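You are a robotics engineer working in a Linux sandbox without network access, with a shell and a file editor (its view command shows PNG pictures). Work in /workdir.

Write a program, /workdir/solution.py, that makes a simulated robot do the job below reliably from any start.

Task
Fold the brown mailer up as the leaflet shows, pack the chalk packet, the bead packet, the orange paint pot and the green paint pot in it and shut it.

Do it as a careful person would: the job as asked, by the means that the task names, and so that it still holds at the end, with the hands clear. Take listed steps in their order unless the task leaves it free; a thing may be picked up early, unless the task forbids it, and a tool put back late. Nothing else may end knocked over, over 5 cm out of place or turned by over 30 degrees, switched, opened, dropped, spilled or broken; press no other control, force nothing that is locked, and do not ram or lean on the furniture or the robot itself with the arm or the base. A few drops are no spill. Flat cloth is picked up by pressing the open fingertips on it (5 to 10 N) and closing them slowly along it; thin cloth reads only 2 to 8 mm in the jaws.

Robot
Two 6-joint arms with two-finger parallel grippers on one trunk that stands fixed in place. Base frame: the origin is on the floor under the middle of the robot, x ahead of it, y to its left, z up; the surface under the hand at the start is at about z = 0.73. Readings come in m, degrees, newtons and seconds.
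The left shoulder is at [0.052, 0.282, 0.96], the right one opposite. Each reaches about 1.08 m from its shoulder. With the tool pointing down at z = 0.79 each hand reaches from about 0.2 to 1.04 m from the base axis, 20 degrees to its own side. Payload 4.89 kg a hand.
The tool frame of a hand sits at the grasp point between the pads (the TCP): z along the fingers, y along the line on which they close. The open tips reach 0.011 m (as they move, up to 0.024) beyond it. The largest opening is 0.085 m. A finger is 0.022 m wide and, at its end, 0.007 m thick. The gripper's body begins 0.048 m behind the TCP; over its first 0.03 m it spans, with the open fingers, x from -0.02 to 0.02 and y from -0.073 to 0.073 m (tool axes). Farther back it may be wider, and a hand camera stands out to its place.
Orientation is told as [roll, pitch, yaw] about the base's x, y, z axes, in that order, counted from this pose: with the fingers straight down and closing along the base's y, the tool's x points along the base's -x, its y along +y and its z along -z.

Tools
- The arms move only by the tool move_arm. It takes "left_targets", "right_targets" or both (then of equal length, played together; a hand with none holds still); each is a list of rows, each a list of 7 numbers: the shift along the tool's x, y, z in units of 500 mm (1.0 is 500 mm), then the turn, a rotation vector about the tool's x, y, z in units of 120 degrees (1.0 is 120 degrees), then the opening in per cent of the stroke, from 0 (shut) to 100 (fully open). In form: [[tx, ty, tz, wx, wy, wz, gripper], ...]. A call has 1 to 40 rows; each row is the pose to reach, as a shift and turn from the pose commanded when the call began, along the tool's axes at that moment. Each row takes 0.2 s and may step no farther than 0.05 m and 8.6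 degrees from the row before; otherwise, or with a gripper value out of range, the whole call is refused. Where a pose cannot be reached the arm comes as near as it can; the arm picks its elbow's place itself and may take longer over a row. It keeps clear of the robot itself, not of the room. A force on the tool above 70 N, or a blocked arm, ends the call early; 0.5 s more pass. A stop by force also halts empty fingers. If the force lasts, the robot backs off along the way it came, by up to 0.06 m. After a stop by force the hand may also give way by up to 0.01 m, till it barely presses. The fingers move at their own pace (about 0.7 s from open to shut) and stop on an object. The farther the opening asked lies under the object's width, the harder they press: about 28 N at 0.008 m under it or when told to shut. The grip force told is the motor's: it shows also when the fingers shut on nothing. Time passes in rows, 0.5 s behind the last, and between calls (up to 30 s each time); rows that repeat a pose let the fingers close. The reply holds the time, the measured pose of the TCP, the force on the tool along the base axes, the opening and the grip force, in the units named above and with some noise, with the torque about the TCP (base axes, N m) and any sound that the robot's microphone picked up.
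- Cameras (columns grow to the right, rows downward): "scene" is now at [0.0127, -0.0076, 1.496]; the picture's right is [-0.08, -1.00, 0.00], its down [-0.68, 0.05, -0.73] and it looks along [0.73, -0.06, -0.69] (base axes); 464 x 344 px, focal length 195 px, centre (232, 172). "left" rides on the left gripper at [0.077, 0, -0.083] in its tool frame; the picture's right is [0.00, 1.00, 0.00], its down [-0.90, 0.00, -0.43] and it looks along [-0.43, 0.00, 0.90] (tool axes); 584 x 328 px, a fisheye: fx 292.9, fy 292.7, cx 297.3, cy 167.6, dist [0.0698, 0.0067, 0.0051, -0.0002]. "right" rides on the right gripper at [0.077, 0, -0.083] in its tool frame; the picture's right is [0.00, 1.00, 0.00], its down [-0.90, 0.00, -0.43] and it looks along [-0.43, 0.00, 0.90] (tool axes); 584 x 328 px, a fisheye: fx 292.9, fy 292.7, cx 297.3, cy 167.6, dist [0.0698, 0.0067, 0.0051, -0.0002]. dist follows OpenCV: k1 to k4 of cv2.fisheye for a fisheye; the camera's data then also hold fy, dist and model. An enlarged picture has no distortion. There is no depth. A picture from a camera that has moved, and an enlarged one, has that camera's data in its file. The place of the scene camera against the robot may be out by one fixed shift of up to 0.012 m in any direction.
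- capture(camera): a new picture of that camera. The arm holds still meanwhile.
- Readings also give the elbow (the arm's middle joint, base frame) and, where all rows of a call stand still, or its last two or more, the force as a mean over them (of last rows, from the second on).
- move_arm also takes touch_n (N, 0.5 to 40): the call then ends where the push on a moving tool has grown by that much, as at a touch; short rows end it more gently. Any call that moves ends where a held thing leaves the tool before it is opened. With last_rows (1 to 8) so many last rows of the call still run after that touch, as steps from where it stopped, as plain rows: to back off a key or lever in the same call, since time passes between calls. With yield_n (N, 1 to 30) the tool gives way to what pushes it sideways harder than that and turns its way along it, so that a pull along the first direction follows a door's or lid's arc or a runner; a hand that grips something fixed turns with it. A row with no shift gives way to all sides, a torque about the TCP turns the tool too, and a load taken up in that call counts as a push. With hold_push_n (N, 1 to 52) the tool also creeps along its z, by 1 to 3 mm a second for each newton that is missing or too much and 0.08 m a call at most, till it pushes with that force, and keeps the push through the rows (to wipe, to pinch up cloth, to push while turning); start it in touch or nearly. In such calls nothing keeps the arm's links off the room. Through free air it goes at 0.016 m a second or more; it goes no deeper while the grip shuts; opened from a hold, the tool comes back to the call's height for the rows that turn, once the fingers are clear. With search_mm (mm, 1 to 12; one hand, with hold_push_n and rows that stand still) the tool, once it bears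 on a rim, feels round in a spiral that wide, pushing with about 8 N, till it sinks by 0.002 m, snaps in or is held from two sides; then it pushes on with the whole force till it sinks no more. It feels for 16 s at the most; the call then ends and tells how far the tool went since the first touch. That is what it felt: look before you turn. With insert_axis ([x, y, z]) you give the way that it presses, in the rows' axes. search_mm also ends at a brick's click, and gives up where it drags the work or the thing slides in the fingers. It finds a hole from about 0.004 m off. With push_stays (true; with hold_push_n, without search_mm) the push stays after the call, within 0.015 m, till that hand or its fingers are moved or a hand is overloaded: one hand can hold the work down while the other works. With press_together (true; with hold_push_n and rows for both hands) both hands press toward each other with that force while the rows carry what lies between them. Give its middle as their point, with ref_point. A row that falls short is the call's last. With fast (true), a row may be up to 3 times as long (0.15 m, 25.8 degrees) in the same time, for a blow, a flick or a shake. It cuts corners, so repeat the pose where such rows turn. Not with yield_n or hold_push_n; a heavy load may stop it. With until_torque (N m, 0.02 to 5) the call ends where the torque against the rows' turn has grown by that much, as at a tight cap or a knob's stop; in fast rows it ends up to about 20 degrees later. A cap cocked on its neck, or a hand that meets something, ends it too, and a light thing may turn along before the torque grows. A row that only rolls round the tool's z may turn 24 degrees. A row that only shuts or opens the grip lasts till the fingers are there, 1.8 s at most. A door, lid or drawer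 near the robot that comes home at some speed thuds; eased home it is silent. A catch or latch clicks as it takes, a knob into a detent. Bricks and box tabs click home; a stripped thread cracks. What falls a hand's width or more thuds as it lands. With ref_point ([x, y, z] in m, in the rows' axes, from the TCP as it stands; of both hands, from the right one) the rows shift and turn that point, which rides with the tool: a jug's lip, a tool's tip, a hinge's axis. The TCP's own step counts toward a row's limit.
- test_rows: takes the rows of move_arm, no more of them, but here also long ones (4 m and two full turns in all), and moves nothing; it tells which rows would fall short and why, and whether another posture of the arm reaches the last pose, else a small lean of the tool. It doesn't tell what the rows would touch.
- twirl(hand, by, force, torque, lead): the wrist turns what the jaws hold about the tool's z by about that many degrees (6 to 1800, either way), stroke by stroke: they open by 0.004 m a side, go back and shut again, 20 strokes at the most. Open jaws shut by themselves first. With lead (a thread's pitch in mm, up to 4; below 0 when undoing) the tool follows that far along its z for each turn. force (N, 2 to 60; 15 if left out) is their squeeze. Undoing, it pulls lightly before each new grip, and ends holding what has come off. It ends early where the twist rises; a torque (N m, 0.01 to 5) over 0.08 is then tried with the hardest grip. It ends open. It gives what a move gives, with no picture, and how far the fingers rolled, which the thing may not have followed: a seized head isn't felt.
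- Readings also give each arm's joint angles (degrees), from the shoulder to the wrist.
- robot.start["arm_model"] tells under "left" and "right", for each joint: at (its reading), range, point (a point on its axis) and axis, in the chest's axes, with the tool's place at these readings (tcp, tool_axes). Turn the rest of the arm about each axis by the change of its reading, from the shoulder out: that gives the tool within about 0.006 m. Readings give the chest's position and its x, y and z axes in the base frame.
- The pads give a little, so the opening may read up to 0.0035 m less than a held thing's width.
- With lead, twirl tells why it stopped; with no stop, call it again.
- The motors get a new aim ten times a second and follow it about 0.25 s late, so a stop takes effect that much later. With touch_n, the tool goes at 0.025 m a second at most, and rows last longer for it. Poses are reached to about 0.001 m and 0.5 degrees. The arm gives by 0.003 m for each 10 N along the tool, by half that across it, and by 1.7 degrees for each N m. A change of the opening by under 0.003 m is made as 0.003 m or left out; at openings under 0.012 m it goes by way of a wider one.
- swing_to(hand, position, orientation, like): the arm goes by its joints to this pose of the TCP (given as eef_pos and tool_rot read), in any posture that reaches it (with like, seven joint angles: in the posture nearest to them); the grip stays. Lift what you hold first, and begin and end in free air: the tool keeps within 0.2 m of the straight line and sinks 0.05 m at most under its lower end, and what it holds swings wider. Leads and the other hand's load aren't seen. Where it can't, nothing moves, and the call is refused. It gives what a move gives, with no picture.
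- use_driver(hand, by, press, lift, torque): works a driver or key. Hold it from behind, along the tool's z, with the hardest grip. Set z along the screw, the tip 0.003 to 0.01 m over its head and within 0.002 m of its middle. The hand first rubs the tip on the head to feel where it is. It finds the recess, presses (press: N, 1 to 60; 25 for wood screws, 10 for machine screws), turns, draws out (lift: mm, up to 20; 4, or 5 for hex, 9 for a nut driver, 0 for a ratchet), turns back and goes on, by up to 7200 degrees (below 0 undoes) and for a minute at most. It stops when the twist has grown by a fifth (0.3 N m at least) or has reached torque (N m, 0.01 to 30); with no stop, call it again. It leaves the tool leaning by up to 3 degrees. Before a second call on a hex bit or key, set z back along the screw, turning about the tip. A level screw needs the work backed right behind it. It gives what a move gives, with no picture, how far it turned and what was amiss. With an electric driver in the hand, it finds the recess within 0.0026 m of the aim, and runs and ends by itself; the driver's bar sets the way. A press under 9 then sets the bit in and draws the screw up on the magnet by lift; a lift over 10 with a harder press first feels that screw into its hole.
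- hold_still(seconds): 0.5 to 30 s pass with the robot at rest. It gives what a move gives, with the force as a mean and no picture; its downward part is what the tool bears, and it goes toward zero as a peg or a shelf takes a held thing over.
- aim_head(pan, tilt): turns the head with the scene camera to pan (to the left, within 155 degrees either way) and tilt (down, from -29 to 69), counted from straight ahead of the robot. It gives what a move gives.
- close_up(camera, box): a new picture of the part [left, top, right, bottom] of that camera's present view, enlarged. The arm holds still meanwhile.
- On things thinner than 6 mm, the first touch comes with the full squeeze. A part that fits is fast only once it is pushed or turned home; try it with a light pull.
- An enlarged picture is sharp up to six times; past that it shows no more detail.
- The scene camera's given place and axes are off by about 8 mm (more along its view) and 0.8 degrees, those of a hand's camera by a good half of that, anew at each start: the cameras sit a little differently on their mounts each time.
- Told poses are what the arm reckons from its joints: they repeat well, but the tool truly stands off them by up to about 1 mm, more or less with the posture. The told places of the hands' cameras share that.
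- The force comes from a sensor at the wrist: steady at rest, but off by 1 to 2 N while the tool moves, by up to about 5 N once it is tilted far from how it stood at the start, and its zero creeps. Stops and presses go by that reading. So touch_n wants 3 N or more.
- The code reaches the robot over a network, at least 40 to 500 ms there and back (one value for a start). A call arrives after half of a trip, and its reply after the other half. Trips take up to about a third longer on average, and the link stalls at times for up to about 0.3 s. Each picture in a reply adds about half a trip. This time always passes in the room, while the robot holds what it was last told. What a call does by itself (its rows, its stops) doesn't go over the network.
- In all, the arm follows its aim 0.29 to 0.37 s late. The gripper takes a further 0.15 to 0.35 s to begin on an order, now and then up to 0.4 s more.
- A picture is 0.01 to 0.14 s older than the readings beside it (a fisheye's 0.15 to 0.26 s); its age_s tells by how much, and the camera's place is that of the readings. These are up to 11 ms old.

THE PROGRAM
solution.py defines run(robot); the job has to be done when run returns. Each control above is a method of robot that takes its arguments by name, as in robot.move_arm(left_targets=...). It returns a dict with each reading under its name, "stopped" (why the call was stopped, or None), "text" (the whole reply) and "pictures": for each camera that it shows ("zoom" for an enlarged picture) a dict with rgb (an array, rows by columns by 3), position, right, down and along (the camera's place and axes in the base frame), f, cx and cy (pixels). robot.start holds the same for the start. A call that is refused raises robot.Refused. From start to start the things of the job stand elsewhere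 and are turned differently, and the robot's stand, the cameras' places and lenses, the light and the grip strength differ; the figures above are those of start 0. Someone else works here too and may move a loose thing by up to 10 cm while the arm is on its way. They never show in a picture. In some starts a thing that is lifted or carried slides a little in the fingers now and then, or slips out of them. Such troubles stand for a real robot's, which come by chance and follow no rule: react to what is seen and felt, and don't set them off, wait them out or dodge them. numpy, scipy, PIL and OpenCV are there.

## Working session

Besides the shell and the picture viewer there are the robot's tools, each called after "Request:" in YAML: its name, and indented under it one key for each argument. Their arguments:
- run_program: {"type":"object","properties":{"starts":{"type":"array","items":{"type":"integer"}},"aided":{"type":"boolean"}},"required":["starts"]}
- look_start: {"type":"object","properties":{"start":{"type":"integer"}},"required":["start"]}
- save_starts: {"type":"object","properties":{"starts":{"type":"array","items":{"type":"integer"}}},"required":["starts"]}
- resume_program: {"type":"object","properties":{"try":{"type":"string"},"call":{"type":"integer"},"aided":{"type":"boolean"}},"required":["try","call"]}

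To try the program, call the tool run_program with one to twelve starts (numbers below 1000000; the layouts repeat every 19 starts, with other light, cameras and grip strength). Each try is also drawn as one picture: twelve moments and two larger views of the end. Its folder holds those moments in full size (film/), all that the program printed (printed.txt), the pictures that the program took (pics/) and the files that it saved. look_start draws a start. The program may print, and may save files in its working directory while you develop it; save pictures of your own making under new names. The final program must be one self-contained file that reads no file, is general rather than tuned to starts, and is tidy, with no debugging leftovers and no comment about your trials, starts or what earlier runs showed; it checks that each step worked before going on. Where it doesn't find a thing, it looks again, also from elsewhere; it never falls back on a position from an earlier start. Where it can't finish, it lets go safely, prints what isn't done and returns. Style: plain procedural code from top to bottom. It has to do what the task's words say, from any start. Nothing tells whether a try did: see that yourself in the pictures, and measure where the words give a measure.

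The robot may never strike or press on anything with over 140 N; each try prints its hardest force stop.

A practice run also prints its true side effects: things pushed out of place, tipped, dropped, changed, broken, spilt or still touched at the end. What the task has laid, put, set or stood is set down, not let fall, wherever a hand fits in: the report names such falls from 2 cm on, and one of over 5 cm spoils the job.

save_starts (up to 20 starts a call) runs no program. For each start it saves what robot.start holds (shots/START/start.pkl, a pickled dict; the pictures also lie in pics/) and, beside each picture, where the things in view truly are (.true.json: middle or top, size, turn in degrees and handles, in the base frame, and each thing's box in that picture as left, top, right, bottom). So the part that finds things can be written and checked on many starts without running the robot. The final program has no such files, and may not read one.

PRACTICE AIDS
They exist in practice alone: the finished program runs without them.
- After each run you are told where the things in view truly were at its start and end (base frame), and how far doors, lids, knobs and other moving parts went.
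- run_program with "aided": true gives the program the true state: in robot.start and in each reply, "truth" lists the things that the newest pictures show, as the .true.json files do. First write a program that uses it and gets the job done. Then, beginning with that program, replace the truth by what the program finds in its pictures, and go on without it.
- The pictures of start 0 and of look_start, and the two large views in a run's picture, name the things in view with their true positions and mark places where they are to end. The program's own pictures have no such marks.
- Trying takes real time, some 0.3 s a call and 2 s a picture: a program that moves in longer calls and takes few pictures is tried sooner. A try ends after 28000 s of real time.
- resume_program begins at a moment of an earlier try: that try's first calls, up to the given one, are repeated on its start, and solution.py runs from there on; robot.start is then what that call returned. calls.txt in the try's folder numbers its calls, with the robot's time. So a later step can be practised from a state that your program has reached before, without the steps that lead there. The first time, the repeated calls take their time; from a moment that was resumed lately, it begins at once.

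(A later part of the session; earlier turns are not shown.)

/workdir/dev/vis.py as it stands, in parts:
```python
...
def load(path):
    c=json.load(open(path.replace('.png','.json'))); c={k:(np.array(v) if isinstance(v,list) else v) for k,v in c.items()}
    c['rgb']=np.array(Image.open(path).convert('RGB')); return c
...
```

View /tmp/a.png

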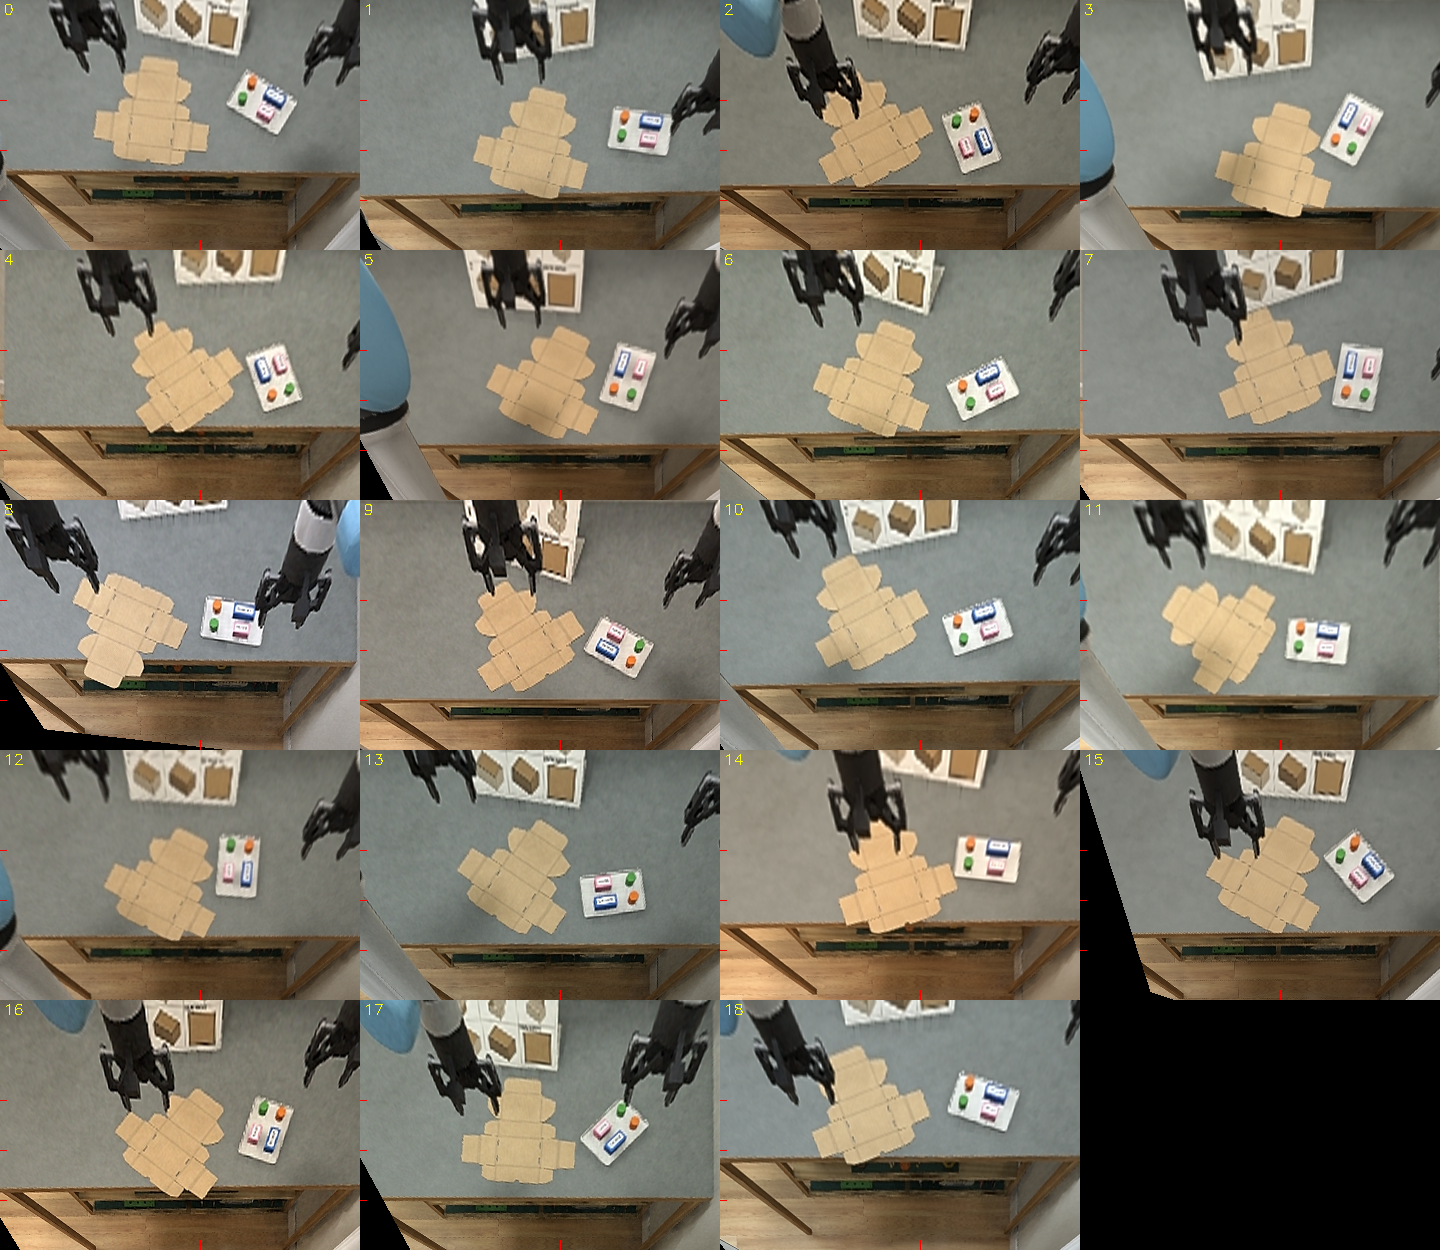

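```bash
cd /workdir/runs; for r in 019 026 027 028 029; do echo "== $r"; cut -c1-210 ${r}_start17/printed.txt | head -34; done
```

```text
== 019
   pin left 7.7 [ 4.6  0.1 22.5]
   scoop z -0.0 [-8.7  1.   1.5] [-8.  -2.   2.7] B=0 F=49 lbe=0 lfe=0 LO=0 LT=-0 rbe=0 rfe=0 RO=0 RT=-0 @[1. 0. 1.] y-93.0 t0
grip 3.3 [5.2 1.3 1.9] [-0.1  -0.57  0.02] B=0 F=88 lbe=0 lfe=0 LO=1 LT=-0 rbe=0 rfe=0 RO=0 RT=-0 @[3. 0. 1.] y-93.0 t0
[-0.7 -1.4  4.4] [ 0.17 -0.26  0.01] B=-0 F=90 lfe=0 LO=0 LT=-0 rbe=0 rfe=0 RI=-0 RO=0 RT=-0 @[0. 0. 1.] y-93.0 t0
   carried [-1.6 -1.3  6.3] [0.12 0.03 0.  ] 0.0029
   M moved [1. 0.] 0.0 tilt 0
   M moved [20.  0.] 0.0 tilt 0
B=-0 F=51 lfe=0 LO=0 LT=-0 rbe=0 rfe=0 RI=-0 RO=0 RT=-0 @[0. 0. 2.] y0.0 t0 14
   pin left 9.4 [ 1.7  0.6 19.4]
F=90.3 [-0.8 -3.5 -2.2]
128 F=125.0 lfe=0.0 rfe=0.0 [-0.1 -4.   0.6] [-32.5333  35.1064  44.5135] [ 1.7  0.9 19.4] 20
   free B=0 F=66 lbe=0 lfe=0 lw=0 LO=0 LT=-0 Lid=-0 rbe=0 rfe=0 @[0. 0. 1.] y0.0 t0 21
128 F=125.1 lfe=0.0 rfe=0.0 [ 0.9 -3.3  1.1] [-32.8953  35.4064  44.1311] [ 1.5  0.8 19.4] 22
  held F=125.7 [ 0.  -3.   0.9]
   free B=0 F=74 lbe=0 lfe=0 lw=0 LO=0 LT=-0 Lid=-0 rbe=0 rfe=0 @[0. 0. 1.] y0.0 t0 24
145 F=140.9 lfe=-12.2 rfe=-12.2 [-1.7 -7.6  3.8] [-20.9332  35.362   34.3134] [ 1.3  1.2 19. ] 25
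   free B=0 F=79 lbe=0 lfe=-1 lw=0 LO=0 LT=-0 Lid=-0 rbe=0 rfe=-1 @[0. 0. 1.] y0.0 t0 26
155 F=147.9 lfe=-29.3 rfe=-29.3 [ -4.1 -11.   10.8] [-17.0332  35.762   28.8134] [ 2.5  2.3 18.5] 27
   free B=0 F=83 lbe=0 lfe=-12 lw=0 LO=0 LT=-0 Lid=-0 rbe=0 rfe=-12 @[0. 0. 1.] y0.0 t0 28
165 F=156.9 lfe=-62.6 rfe=-62.6 [-2.7 -6.4  9.2] [-13.2951  35.424   21.7311] [ 2.9  1.8 19.5] 29
   free B=0 F=88 lbe=0 lfe=-31 lw=0 LO=0 LT=-0 Lid=-0 rbe=0 rfe=-31 @[1. 0. 1.] y0.0 t0 30
175 F=160.9 lfe=-76.8 rfe=-76.8 [ -5.9 -11.5  17. ] [-12.1951  35.324   18.3311] [ 3.3  2.1 18.5] 31
   free B=0 F=92 lbe=0 lfe=-38 lw=0 LO=0 LT=-0 Lid=-0 rbe=0 rfe=-38 @[1. 0. 1.] y0.0 t0 32
    zoom  B=0 F=92 lbe=0 lfe=-38 lw=0 LO=0 LT=-0 Lid=-0 rbe=0 rfe=-38 @[1. 0. 1.] y0.0 t0
== 026
   M moved [1. 0.] 0.0 tilt 0
   pin right 5.7 [ 4.8 -0.5 20. ]
   scoop z 0.0 [-0.4 11.1 -0.5] [1.  7.8 1.3] B=-0 F=91 lbe=0 lfe=-38 lw=0 LO=1 Lid=4 rfe=-38 rw=0 RO=0 tuck flap=42 @[-7.  1.  1.] y0.0 t0
grip 3.3 [ 0.  -2.3  0.1] B=-0 F=91 lbe=0 lfe=-38 lw=0 LO=1 Lid=0 rfe=-38 rw=0 RO=0 tuck flap=88 @[-7.  1.  1.] y0.0 t0
B=93 F=91 lbe=0 lfe=-38 lw=0 LO=1 Lid=14 rbe=0 rfe=-38 RO=0 tuck flap=-18 @[-6.  1.  1.] y0.0 t0
free B=41 F=91 lbe=0 lfe=-38 LO=1 LT=-0 rbe=0 rfe=-38 RO=0 RT=-0 tuck flap=9 @[-6.  1.  1.] y0.0 t0 49
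B=131 F=91 lbe=0 lfe=-38 lw=0 LO=0 Lid=-43 rbe=0 rfe=-38 rw=0 RO=0 @[-6.  1.  1.] y0.0 t0 [-0.6  6.2  6.1] [-0.3 -6.1 20.7] 51
B=134 F=91 lbe=-0 lfe=-38 lw=0 Lid=-21 rbe=-0 rfe=-38 rw=0 RO=0 tuck flap=4 @[-7.  1.  1.] y0.0 t0 [0.1 2.3 2.2]
150 B=138 F=91 lbe=-4 lfe=-38 lw=0 Lid=-26 rbe=-4 rfe=-38 rw=0 RO=0 tuck flap=1 @[-9. -0.  1.] y0.0 t0 [1.1 2.4 6.4] 55
160 B=141 F=91 lbe=-9 lfe=-38 lw=0 Lid=-30 rbe=-9 rfe=-38 rw=0 RO=0 tuck flap=-2 @[-10.  -0.   1.] y0.0 t0 [-1.   5.8 16.7] 56
170 B=145 F=91 lbe=-18 lfe=-38 lw=0 Lid=-34 rbe=-18 rfe=-38 rw=0 RO=0 tuck flap=-6 @[-10.  -0.   1.] y0.0 t0 [-4.6  6.4 28.8] 57
178 B=149 F=91 lbe=-28 lfe=-38 lw=0 Lid=-37 rbe=-28 rfe=-38 rw=0 RO=0 tuck flap=-9 @[-10.  -0.   1.] y0.0 t0 [-7.4  7.3 38.6] 58
    zoom  B=150 F=91 lbe=-29 lfe=-38 lw=0 Lid=-37 rbe=-29 rfe=-38 rw=0 RO=0 tuck flap=-9 @[-10.  -0.   1.] y0.0 t0
   free B=139 F=91 lbe=-38 lfe=-38 lw=0 LO=0 Lid=-20 rbe=-38 rfe=-38 rw=0 tuck flap=4 @[ 7. -2.  1.] y0.0 t0 61
   M moved [ 7. -2.] 0.0 tilt 0
2.9 B=92 F=90 lfe=-38 LO=0 Lid=-21 rbe=-38 rfe=-38 RI=0 rw=0 RO=0 RT=0 @[ 0. -1.  2.] y0.0 t0
   carried [-0.6 -0.6  0.5] [ 0.2  -0.05  0.01] 0.0029
   M moved [-1. -1.] 0.0 tilt 0
B=90 F=90 lfe=-38 lw=0 Lid=-21 rbe=-38 rfe=-38 rw=0 RO=0 RT=0 tuck flap=4 @[0. 0. 1.] y-90.0 t0 66
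   pin right 7.6 [ 0.5 -3.1 13.7]
  ear 1 1 [-0.7  1.4 -1.6] B=87 F=88 lbe=133 lfe=-38 LI=-0 lw=0 LO=0 LT=-0 rbe=-38 rfe=-38 RO=0 @[0. 0. 1.] y-90.0 t0
   free B=87 F=88 lbe=77 LI=-0 lw=0 LO=0 LT=-0 rbe=-38 rfe=-38 RO=0 RT=0 @[0. 0. 1.] y-90.0 t0 77
  ear 1 -1 [ 0.9  0.5 -0.1] B=89 F=85 lbe=77 lfe=134 LI=-0 LO=0 LT=-0 rbe=-38 rfe=-38 RO=0 RT=0 @[0. 0. 1.] y-90.0 t0
   free B=90 F=85 lbe=62 lfe=78 lw=0 LO=0 LT=-0 rbe=-38 rfe=-38 RO=0 RT=-0 @[0. 0. 1.] y-90.0 t0 82
    zoom  B=90 F=85 lbe=62 lfe=78 lw=0 LO=0 LT=-0 rbe=-38 rfe=-38 RO=0 RT=-0 @[0. 0. 1.] y-90.0 t0
== 027
   M moved [0. 0.] 0.0 tilt 0
   repin 1.0 [ 3.4 -3.5 18. ]
   scoop z -0.2 [1.3 6.9 0.5] [-0.2  3.9  0.3] B=90 F=85 lbe=62 lfe=78 LI=30 lw=0 LO=0 LT=22 Lid=-22 rbe=-37 rfe=-38 RO=0 RT=-0 @[0. 0. 1.] y-90.0 t0
grip 2.9 [ 0.7 -0.3  0.5] B=89 F=85 lbe=62 lfe=78 LI=60 lw=0 LO=7 LT=23 Lid=-22 rbe=-37 rfe=-38 RO=0 RT=-0 @[-1.  0.  1.] y-90.0 t0
30 B=81 F=85 lbe=73 lfe=78 LI=40 lw=0 LO=35 LT=14 Lid=-22 rbe=-37 rfe=-38 RO=0 RT=-0 @[-1.  1.  2.] y-90.0 t0 [-0.4 -4.7 -6.4]
60 B=84 F=84 lbe=84 lfe=84 LI=22 lw=0 LO=58 LT=7 Lid=-22 rbe=-36 rfe=-38 RO=3 RT=-0 @[-1.  1.  5.] y-90.0 t3 [-1.  -1.3 -8.4]
88 B=84 F=84 lbe=89 lfe=89 LI=0 lw=0 LO=85 LT=3 Lid=-22 rbe=-36 rfe=-38 RO=3 RT=-0 @[-1.  1.  6.] y-90.0 t3 [-1.3  2.7 -7.7]
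free B=84 F=84 lbe=79 lfe=79 LI=19 lw=0 LT=10 Lid=-22 rbe=-36 rfe=-38 rw=0 RO=0 RT=-0 @[-1.  1.  1.] y-90.0 t0 96
B=84 F=84 lbe=79 lfe=79 LI=19 LO=40 LT=10 Lid=-22 rbe=-36 rfe=-38 rw=0 RO=0 RT=-0 @[-1.  1.  1.] y-90.0 t0
(150, 95, 50, 55) F=82.7 B=82.5 lfe=80.5 lbe=80.3 LO=49.4 LT=9.8 LI=20.0 [ 0.9  0.4 -1.2] 55.199999999999996 98 []
(115, 107, 50, 55) F=81.8 B=81.0 lfe=84.4 lbe=84.1 LO=66.3 LT=11.1 LI=22.9 [ 0.5  0.6 -0.9] 55.199999999999996 99 []
(85, 108, 50, 55) F=81.8 B=81.0 lfe=87.3 lbe=87.2 LO=79.5 LT=12.8 LI=26.3 [ 1.1  1.1 -0.9] 55.199999999999996 100 []
(58, 99, 50, 55) F=81.8 B=81.0 lfe=89.9 lbe=89.9 LO=90.3 LT=16.2 LI=33.6 [ 0.5  0.8 -0.3] 55.199999999999996 101 []
(48, 72.5, 30, 52) F=81.8 B=81.0 lfe=90.0 lbe=90.0 LO=90.4 LT=27.6 LI=61.9 [2.3 0.8 1.4] 52.8 102 []
(53, 48, 10, 41) F=81.8 B=81.0 lfe=89.4 lbe=89.4 LO=89.1 LT=26.1 LI=99.6 [-0.2  0.8  1.2] 40.7 103 []
(68, 38, 0, 25) F=81.8 B=81.2 lfe=89.6 lbe=89.6 LO=90.0 LT=22.4 LI=127.5 [-1.3 -2.1  0.8] 25.3 104 []
    zoom  B=81 F=82 lbe=90 lfe=90 LI=128 lw=0 LO=90 LT=22 Lid=-22 rbe=-36 rfe=-38 RO=0 RT=-0 @[-1.  1.  1.] y-90.0 t0
(78, 36, 0, 15) F=81.9 B=81.4 lfe=89.9 lbe=89.9 LO=90.4 LT=40.1 LI=124.9 [ 0.4 -4.8 -0.4] 16.5 106 []
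(83, 36, 0, 8) F=82.1 B=81.5 lfe=90.0 lbe=90.0 LO=90.4 LT=55.3 LI=122.2 [ 0.3 -1.2 -0.5] 9.9 107 []
(86, 36, 0, 2) F=82.1 B=81.6 lfe=89.9 lbe=90.0 LO=90.4 LT=58.0 LI=121.5 [-2.9  1.8  0.3] 9.2 108 []
    zoom  B=82 F=82 lbe=90 lfe=90 LI=121 lw=0 LO=90 LT=58 Lid=-22 rbe=-36 rfe=-38 RO=1 RT=-0 @[-1.  2.  1.] y-90.0 t0
B=82 F=82 lbe=80 lfe=81 LI=72 lw=0 LO=51 LT=29 Lid=-22 rbe=-36 rfe=-38 RO=1 RT=-0 @[-1.  2.  1.] y-90.0 t0 111
    zoom  B=82 F=82 lbe=80 lfe=81 LI=72 lw=0 LO=51 LT=29 Lid=-22 rbe=-36 rfe=-38 RO=1 RT=-0 @[-1.  2.  1.] y-90.0 t0
== 028
(87, 36, 0, 0) F=82.1 B=81.7 lfe=89.9 lbe=90.0 LO=90.4 LT=58.4 LI=121.1 [-1.7  1.8 -0.4] 9.2 109 []
(87, 33, 0, 0) F=82.1 B=81.7 lfe=90.0 lbe=90.0 LO=90.4 LT=58.8 LI=120.7 [-1.6  3.7  5. ] 9.2 110 []
(87, 30, 0, 0) F=82.1 B=81.8 lfe=90.0 lbe=90.0 LO=90.4 LT=59.1 LI=120.5 [-4.4  3.7 13.2] 9.2 111 []
(87, 27, 0, 0) F=82.1 B=81.8 lfe=90.0 lbe=90.0 LO=90.4 LT=59.4 LI=120.2 [-4.7  4.1 18. ] 9.2 112 []
(87, 24, 0, 0) F=82.1 B=81.8 lfe=90.0 lbe=90.0 LO=90.4 LT=59.7 LI=119.9 [-7.1  4.6 24.7] 9.2 113 []
(87, 20, 0, 0) F=82.1 B=81.9 lfe=90.0 lbe=90.0 LO=90.4 LT=60.3 LI=119.3 [-10.3   5.   34.2] 9.2 114 []
    zoom  B=82 F=82 lbe=90 lfe=90 LI=119 lw=0 LO=90 LT=60 rbe=-36 rfe=-38 RO=1 RT=-0 @[-1.  2.  1.] y-90.0 t0
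B=82 F=82 lbe=90 lfe=90 LI=120 lw=0 LO=90 LT=58 rbe=-36 rfe=-38 RO=1 RT=-0 @[-1.  2.  1.] y-90.0 t0 []
B=82 F=82 lbe=80 lfe=81 LI=72 lw=0 LO=51 LT=33 rbe=-36 rfe=-38 RO=0 RT=-0 @[-1.  3.  1.] y-90.0 t0 117
    zoom  B=82 F=82 lbe=80 lfe=81 LI=72 lw=0 LO=51 LT=33 rbe=-36 rfe=-38 RO=0 RT=-0 @[-1.  3.  1.] y-90.0 t0
== 029
F=82.1 B=81.7 lfe=89.9 lbe=None LO=90.4 LT=49.4 LI=121.7 [ 0.6 -1.3  0.2] 14.1 [] 110
F=82.1 B=81.7 lfe=89.9 lbe=None LO=90.3 LT=49.5 LI=120.7 [-0.4  1.4 -1.1] [-0.8 -1.7 -1.2] [] 113
    zoom  B=82 F=82 lfe=90 LI=121 lw=0 LO=90 LT=50 Lid=-23 rbe=-36 rfe=-38 rw=0 RO=0 RT=-0 tuck flap=4 @[-2.  3.  1.] y-90.0 t0
76 F=82.1 B=81.7 lfe=89.9 lbe=None LO=90.3 LT=49.5 LI=120.7 [-0.1  1.3 -1. ] [-0.8 -1.6 -0.8] [20.1264 88.0031 75.2229] [] 115
72 F=82.1 B=81.7 lfe=89.9 lbe=None LO=90.3 LT=49.5 LI=120.7 [-0.4  1.2 -1. ] [-0.3 -2.7  1.2] [20.1529 87.6078 72.1229] [] 116
68 F=82.1 B=81.7 lfe=89.8 lbe=None LO=90.2 LT=50.5 LI=119.8 [ 0.2  3.4 -1.1] [-0.9 -4.9  4.4] [20.9617 87.3691 70.2725] [] 117
64 F=82.1 B=81.8 lfe=89.7 lbe=None LO=90.1 LT=52.3 LI=118.7 [ 0.2  4.1 -1.3] [-0.7 -5.4  7.4] [21.0539 86.6083 68.0923] [] 118
60 F=82.1 B=81.8 lfe=89.9 lbe=None LO=90.3 LT=52.9 LI=119.9 [-0.6  3.9 -0.9] [ 0.4 -4.7  2.4] [20.9264 86.7031 59.9229] [] 119
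56 F=82.1 B=81.8 lfe=89.9 lbe=None LO=90.3 LT=52.9 LI=120.1 [-0.8  4.3 -0.7] [-0.2 -5.2  2.2] [20.4264 86.4031 56.1229] [] 120
52 F=82.1 B=81.8 lfe=89.9 lbe=None LO=90.3 LT=53.1 LI=120.3 [-0.8  4.8 -0.9] [ 0.3 -5.7  2.9] [20.2264 86.6031 52.3229] [] 121
48 F=82.1 B=81.8 lfe=89.9 lbe=None LO=90.3 LT=53.6 LI=120.4 [-1.4  4.9 -0.8] [ 0.7 -6.1  2.9] [20.2264 86.2031 48.4229] [] 122
    zoom  B=82 F=82 lfe=90 LI=120 lw=0 LO=90 LT=54 Lid=-23 rbe=-36 rfe=-38 rw=0 RO=0 RT=-0 tuck flap=4 @[9. 5. 4.] y-83.0 t2
F=82.1 B=81.8 lfe=89.9 lbe=None LO=90.3 LT=53.6 LI=120.0 []
F=82.1 B=81.8 lfe=89.4 lbe=None LO=89.2 LT=44.9 LI=112.3 []
F=82.1 B=81.8 lfe=89.3 lbe=None LO=89.0 LT=42.3 LI=111.0 [] 127
    zoom  B=82 F=82 lfe=89 LI=111 lw=0 LO=89 LT=42 Lid=-23 rbe=-36 rfe=-38 RI=0 rw=0 RO=1 RT=1 @[-10.  15.  46.] y-88.0 t20
```

```bash
cd /workdir; python3 -c "
import json,pickle,numpy as np
for n in range(19):
    t=json.load(open(f'shots/{n}/pics/000_scene.true.json')); t=t if isinstance(t,list) else t.get('things',t)
    T={x['name']:x for x in t}
    for c in ('left','right'):
        u=json.load(open(f'shots/{n}/pics/000_{c}.true.json')); u=u if isinstance(u,list) else u.get('things',u)
        for x in u: T.setdefault(x['name'],x)
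    s=pickle.load(open(f'shots/{n}/start.pkl','rb')); m=T['brown mailer']; tr=T.get('goods tray',{})
    hp=[v for k,v in s.items() if k.startswith('head')][0]
    print(n,m['centre'],m['yaw']+90,tr.get('centre'),tr.get('yaw'),np.round(s['left_eef_pos'],2),np.round(s['right_eef_pos'],2),s['left_tool_rot'][2],hp,s['chest position'][2])
print([k for k in s])
"
```

```text
0 [0.772, 0.201, 0.731] -7.0 [0.885, -0.242, 0.736] 149.0 [0.66 0.25 1.01] [ 0.69 -0.34  0.97] 0.0 [-4.4, 43.3] 0.96
1 [0.638, 0.123, 0.731] -16.0 [0.749, -0.318, 0.736] 170.0 [0.55 0.09 1.07] [ 0.52 -0.36  0.97] 0.0 [-4.5, 48.2] 0.9601
2 [0.717, 0.169, 0.731] 27.0 [0.74, -0.202, 0.736] 110.0 [0.57 0.21 0.99] [ 0.57 -0.31  1.02] -0.1 [-0.7, 45.3] 0.9602
3 [0.571, 0.035, 0.731] -16.0 None None [0.66 0.13 0.99] [ 0.54 -0.4   1.04] 0.0 [-2.5, 50.1] 0.9598
4 [0.758, 0.037, 0.731] 35.0 None None [0.61 0.16 1.04] [ 0.51 -0.4   1.05] 0.0 [-11.6, 45.9] 0.9601
5 [0.695, 0.1, 0.731] -25.0 None None [0.68 0.13 0.98] [ 0.59 -0.32  0.98] 0.1 [-5.8, 47.0] 0.9601
6 [0.699, 0.2, 0.731] -22.0 None None [0.62 0.2  1.02] [ 0.56 -0.33  1.07] 0.0 [-1.8, 47.7] 0.96
7 [0.75, 0.01, 0.731] 21.0 [0.767, -0.299, 0.736] -100.0 [0.54 0.14 1.05] [ 0.52 -0.45  0.99] 0.1 [-4.7, 45.5] 0.9599
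8 [0.844, 0.274, 0.731] 156.0 [0.811, -0.133, 0.736] 171.0 [0.57 0.28 1.06] [ 0.52 -0.21  1.02] 0.0 [-6.5, 33.1] 0.96
9 [0.711, 0.11, 0.731] 33.0 [0.72, -0.244, 0.736] -29.0 [0.55 0.11 1.07] [ 0.63 -0.35  0.97] 0.0 [-0.3, 47.3] 0.9601
10 [0.778, 0.18, 0.731] 28.0 [0.771, -0.233, 0.736] -162.0 [0.69 0.25 1.01] [ 0.61 -0.35  1.01] 0.0 [-2.5, 44.4] 0.96
11 [0.736, 0.191, 0.731] 58.0 None None [0.71 0.26 0.98] [ 0.61 -0.29  1.05] 0.0 [0.5, 46.5] 0.9601
12 [0.705, 0.172, 0.731] -27.0 [0.836, -0.141, 0.736] 86.0 [0.67 0.29 1.05] [ 0.59 -0.3   1.  ] 0.1 [13.2, 39.7] 0.9601
13 [0.721, 0.202, 0.731] -34.0 None None [0.71 0.28 1.  ] [ 0.56 -0.33  1.03] 0.0 [2.6, 47.2] 0.9599
14 [0.719, 0.107, 0.731] 18.0 [0.847, -0.238, 0.736] 173.0 [0.55 0.11 1.03] [ 0.63 -0.35  1.03] 0.0 [-6.3, 45.9] 0.96
15 [0.722, 0.073, 0.731] -29.0 [0.807, -0.3, 0.736] 131.0 [0.55 0.1  1.02] [ 0.65 -0.46  1.01] 0.0 [-18.5, 43.4] 0.9601
16 [0.691, 0.141, 0.731] -38.0 [0.782, -0.263, 0.736] 71.0 [0.54 0.13 1.04] [ 0.64 -0.33  1.01] 0.1 [-4.0, 46.6] 0.9601
17 [0.696, 0.162, 0.731] -3.0 None None [0.57 0.21 1.  ] [ 0.52 -0.21  1.07] -0.1 [-8.6, 40.9] 0.96
18 [0.787, 0.187, 0.731] 21.0 [0.863, -0.247, 0.736] 161.0 [0.59 0.26 0.99] [ 0.65 -0.38  1.06] 0.1 [-4.5, 44.1] 0.9599
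['stopped', 'text', 'time', 'left_eef_pos', 'left_tool_rot', 'left_wrist_force', 'left_wrist_torque', 'left_gripper_width', 'left_finger_force', 'left_joint angles', 'left_elbow', 'right_eef_pos', 'right_tool_rot', 'right_wrist_force', 'right_wrist_torque', 'right_gripper_width', 'right_finger_force', 'right_joint angles', 'right_elbow', 'chest position', 'chest axes', 'head pan, tilt', 'pictures', 'arm_model']
```

```bash
cd /workdir/runs; for r in 036 037 038; do echo "== $r"; cut -c1-150 ${r}_start17/printed.txt | head -44; done; tail -22 037_start17/solution.py
```

```text
== 036
F=82.2 B=81.9 lfe=89.9 LO=90.4 LT=58.9 LI=120.6 [-2.   2.4 -1.2] 9.2 [] 111 RT=-0 @[-1.  2.  1.] y-90.0 t0
F=82.2 B=82.0 lfe=89.9 LO=90.4 LT=59.6 LI=120.0 [-0.3  1.2 -1. ] [-1.2 -2.  -0.8] [] 114
(59, 16) F=82.2 B=82.1 lfe=90.0 LO=90.4 LT=60.3 LI=119.3 [ 0.5  2.6 -1. ] [-1.2 -3.6 13.9] [18.4 97.4 71.8] [] 115
(50, 28) F=82.2 B=82.2 lfe=89.9 LO=90.3 LT=61.2 LI=118.4 [ 1.   2.7 -1.3] [ 1.9 -3.2 27.3] [18.2 96.5 71.3] [] 116
F=82.3 B=82.3 lfe=89.8 LO=90.3 LT=62.7 LI=117.0 []
6 F=82.6 B=82.6 lfe=89.6 LO=90.0 LT=67.5 LI=112.5 [-1.4  3.5 -1. ] [ 3.2 -4.4 35.2] 9.2 [17.6 96.6 70.6] [] 119
6 F=82.8 B=82.8 lfe=89.6 LO=90.0 LT=69.2 LI=110.8 [-1.9  3.5 -0.7] [ 3.1 -4.1 34.8] 9.2 [17.4 96.5 70.4] [] 120
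   !! {'heard': 'click, click'}
9.4 F=87.7 B=87.6 lfe=89.5 LO=89.7 LT=80.6 LI=99.7 [-2.3  4.6 -0.8] [ 2.4 -4.5 33. ] 9.7 [17.3 96.6 69.5] ['heard: click, click'] 121
9.4 F=87.9 B=87.8 lfe=89.5 LO=89.7 LT=81.3 LI=99.0 [-2.8  4.8 -0.9] [ 2.  -4.6 32.9] 9.7 [17.1 96.6 69.4] [] 122
0 F=87.9 B=87.9 lfe=89.6 LO=90.0 LT=81.3 LI=99.0 [-2.8  4.1 -0.4] [ 1.6 -5.5 33. ] 9.7 [17.1 96.3 69.4] [] 123
9.4 F=88.0 B=87.9 lfe=89.5 LO=89.7 LT=82.7 LI=97.7 [-1.5  3.9 -1.5] [ 1.7 -4.3 32.6] 9.7 [16.9 96.8 69.2] [] 124
13 F=88.0 B=87.9 lfe=89.5 LO=89.6 LT=83.8 LI=96.6 [-0.7  0.8 -1.5] [ 1.5 -2.3 32.6] 12.3 [16.7 97.4 69. ] [] 125
    zoom  B=88 F=88 lfe=90 LI=97 lw=0 LO=90 LT=84 Lid=-23 rbe=-36 rfe=-37 rw=0 RO=0 RT=-0 tuck flap=4 @[-2.  2.  4.] y-89.0 t1
F=88.0 B=87.9 lfe=89.5 LO=89.6 LT=82.7 LI=96.6 []
F=88.0 B=87.9 lfe=89.5 LO=89.6 LT=82.7 LI=96.6 [] 128
== 037
   M moved [-2.  2.] 1.0 tilt 0
   pin left 7.1 [ 3.8 -2.  15.3]
  ear -1 1 [-2.9 -2.2 -2.7] F=88.2 B=88.2 rfe=-37.4 rbe=145.8 RO=0.1 RT=-0.1 RI=-0.1
   free F=87.8 B=88.2 rfe=-37.4 rbe=85.3 RO=0.1 RT=-0.1 RI=-0.1 139
  ear -1 -1 [ 0.7 -1.   0.7] F=88.2 B=88.7 rfe=148.7 rbe=85.3 RO=0.1 RT=-0.1 RI=-0.1
   free F=88.2 B=88.7 rfe=87.1 rbe=68.6 RO=0.1 RT=-0.1 RI=-0.1 144
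    zoom  B=89 F=88 lfe=90 LI=97 lw=0 LO=90 LT=82 Lid=-28 rbe=69 rfe=87 RI=-0 rw=-1 RO=0 RT=-0 @[0. 1. 1.] y-90.0 t0
   repin -0.1 [ 5.8 -1.7 25.3]
   scoop z -0.1 [-1.2 -7.   1.1] [ 0.4 -4.1  0.8] B=89 F=88 lfe=90 LI=97 lw=0 LO=90 LT=82 Lid=-28 rbe=69 rfe=87 RI=32 rw=-1 RO=0 RT=20 @[-1.  1.  1.] 
grip 3.3 [-0.9  1.2 -0.4] B=89 F=88 lfe=90 LI=97 lw=0 LO=90 LT=82 Lid=-27 rbe=69 rfe=87 RI=63 rw=-1 RO=7 RT=20 @[-1.  1.  1.] y-90.0 t0
30 B=86 F=88 lfe=90 LI=97 lw=0 LO=90 LT=82 Lid=-27 rbe=80 rfe=87 RI=43 rw=-1 RO=35 RT=11 @[-1.  1.  1.] y-90.0 t0 [ 0.9  7.  -7.4]
60 B=87 F=88 lfe=90 LI=97 lw=0 LO=90 LT=82 Lid=-27 rbe=86 rfe=87 RI=24 rw=-1 RO=60 RT=6 @[-1.  1.  3.] y-90.0 t1 [  0.9   3.3 -10.7]
88 B=87 F=88 lfe=90 LI=97 lw=0 LO=90 LT=82 Lid=-27 rbe=89 rfe=89 RI=2 rw=-1 RO=85 RT=2 @[-1.  1.  5.] y-90.0 t2 [  1.   -1.7 -12.3]
free B=88 F=88 lfe=90 LI=97 lw=0 LO=90 LT=82 Lid=-27 rbe=85 rfe=87 RI=22 rw=-1 RO=40 RT=8 @[-2.  2.  1.] y-90.0 t0 159
fork F=87.6 B=87.8 rfe=90.1 rbe=90.1 RO=90.4 RT=31.0 RI=132.2 [1.5 8.2 2.5] 16.5 161
   !!STOP stopped in row 3 (right hand): the held thing left the tool; the commanded pose is now the measured one
F=87.7 B=88.0 rfe=89.9 rbe=89.9 RO=90.4 RT=58.3 RI=121.2 [ 2.  -2.7  3.5] 9.2 [] 163 RT=58 @[-6. -2.  1.] y-90.0 t0
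press F=87.8 B=88.0 rfe=90.0 rbe=90.0 RO=90.4 RT=60.6 RI=119.0 [ 0.8 -0.9  2.2] [ 1.9 -1.  17.8] [ 18.4 -94.6  70.8] [] 167
9.4 F=87.8 B=88.0 rfe=89.6 rbe=89.6 RO=89.9 RT=69.2 RI=109.6 [-2.6  0.9 -2. ] [ 2.3 -0.6 15.6] 10.3 [] 168
3 F=87.8 B=88.1 rfe=89.6 rbe=89.6 RO=90.0 RT=69.6 RI=110.4 [-0.2 -2.   2.4] [ 2.3 -0.2 15.6] 9.2 [] 169
9.4 F=87.9 B=88.1 rfe=89.6 rbe=89.6 RO=89.9 RT=69.2 RI=109.6 [-1.9 -2.7 -1.9] [ 1.9  0.  15.9] 10.3 [] 170
3 F=87.9 B=88.1 rfe=89.6 rbe=89.6 RO=90.0 RT=69.5 RI=110.6 [-3.8 -1.7 -1.7] [ 2.   0.1 15.4] 9.2 [] 171
9.4 F=87.9 B=88.1 rfe=89.6 rbe=89.6 RO=89.9 RT=69.3 RI=109.6 [-1.1  0.6 -1.9] [ 1.9 -0.6 15.5] 10.3 [] 172
F=88.0 B=88.1 rfe=89.4 rbe=89.4 RO=88.5 RT=53.4 RI=104.5 [] 174
    zoom  B=88 F=88 lfe=90 LI=97 lw=0 LO=90 LT=82 Lid=-26 rbe=89 rfe=89 RI=102 RO=88 RT=49 tuck flap=4 @[-43. -20.  44.] y-87.0 t26
== 038
22 F=87.8 B=88.0 rfe=89.6 rbe=89.6 RO=89.9 RT=69.3 RI=109.6 [-2.5  1.2 -1.9] [ 4.3 -0.7 21.8] 10.3 [] 169
   F=87.8 B=88.0 rfe=89.6 rbe=89.6 RO=90.0 RT=70.1 RI=110.0 []
   F=87.9 B=88.1 rfe=89.5 rbe=89.5 RO=89.7 RT=78.2 RI=102.0 []
   !! {'heard': 'click, click'}
28 F=89.1 B=88.9 rfe=89.6 rbe=89.6 RO=90.0 RT=80.3 RI=100.0 [-1.7 -0.3 -2. ] [ 5.7  0.1 26. ] 9.7 ['heard: click, click'] 172
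F=89.2 B=89.1 rfe=89.5 rbe=89.5 RO=89.7 RT=78.8 RI=100.5 [] 176
   M moved [-9. -1.] 0.0 tilt 0
    zoom  B=89 F=89 lfe=90 LI=98 lw=0 LO=90 LT=82 Lid=-26 tuck flap=4 @[0. 0. 1.] y-89.0 t0
  got orange paint pot 35.2 [ 0.  -0.5 -0.5]
  over 35.2 [-0.3 -0.7 -0.4]
  down [-1.  -0.9  3.7]
  put 187 []
  got green paint pot 35.2 [ 0.5 -1.   3. ]
  over 35.2 [-0.1 -0.3 -0.5]
  down [0.1 0.2 2.7]
  put 195 []
  got chalk packet 40.0 [ 0.4 -0.6  0.2]
  over 40.0 [-0.3 -1.  -0.7]
  down [-0.5 -1.7  1.7]
  put 203 []
  got bead packet 39.199999999999996 [ 0.1 -0.2 -0.1]
  over 39.199999999999996 [ 0.2  0.7 -0.4]
  down [ 0.7 -1.1  2.1]
  put 211 []
    zoom  B=89 F=89 lfe=90 LI=98 lw=0 LO=90 LT=82 Lid=-26 tuck flap=4 @[1. 1. 1.] y-88.0 t0
213
    go(**{h:[tip((0,s*260,130),ori(180,25,90*s),60),fork(s,215,75,50,55),fork(s,185,75,50,55)]},v=0.15)
    go(**{h:[fork(s,*k) for k in [(150,95,50,55),(115,107,50,55),(85,108,50,55),(58,99,50,55),(48,72.5,30,52),(53,48,10,41),(68,38,0,25),(78,36,0,15)]]},v=0.06,hold=2); print('fork',A5(s),force(h),width(h),S['n'])
    go(**{h:F(14)},v=0.05,hold=1); go(**{h:F(6)},hold=6); print(A5(s),force(h),width(h),snd(),S['n'],angles()[-30:])
    R=ori(180,43,-88*s)
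    def P(z,n=0): p,_,_=tip((20,s*95,z+5),R,0); return (p-A(0.004*n/24,0,0),R,0)
    unpin(o,80); go(**{o:[tip((20,-s*10,110),R,0),P(85),P(72)]},v=0.15)
    go(**{o:P(46,35)},v=0.03,hold=5); print('press',A5(s),force(h),force(o),tipat(o).round(1),snd(),S['n'])
    for w in (9.4,3,9.4,3,9.4):
        r=go(**{h:F(w)},hold=15); print(w,A5(s),force(h),force(o),round(width(h),1),snd(),S['n'])
        if 'click' in r.get('heard',''): break
    go(**{o:[P(85),tip((20,-s*30,110),R,0)]},v=0.06); go(**{h:F(30)},hold=5); print(A5(s),snd(),S['n'])
    go(**{h:tip((-45,s*88,100),ori(180,18,180),30/.85)})
def run(robot):
    resume(robot,'036',128)
    go(left=tip((-45,88,100),ori(180,18,180),30/.85),right=tip((20,-100,130),ori(180,43,-90),0)); truthM()
    go(right=tip((60,-260,140),ori(-100,40,-100),0),left=tip((-8,80,130),ori(135,20,135),0),v=0.25)
    pinbase(1,y=15)
    ear(-1,1); go(right=tip((-60,-200,100),ori(-135,30,-120),0))
    ear(-1,-1); zoom(L(0,0,40),0.2)
    go(right=tip((0,-200,120),ori(-135,10,-90),0))
    side_up(-1)
    roll(-1); zoom(L(0,0,40),0.2)
```

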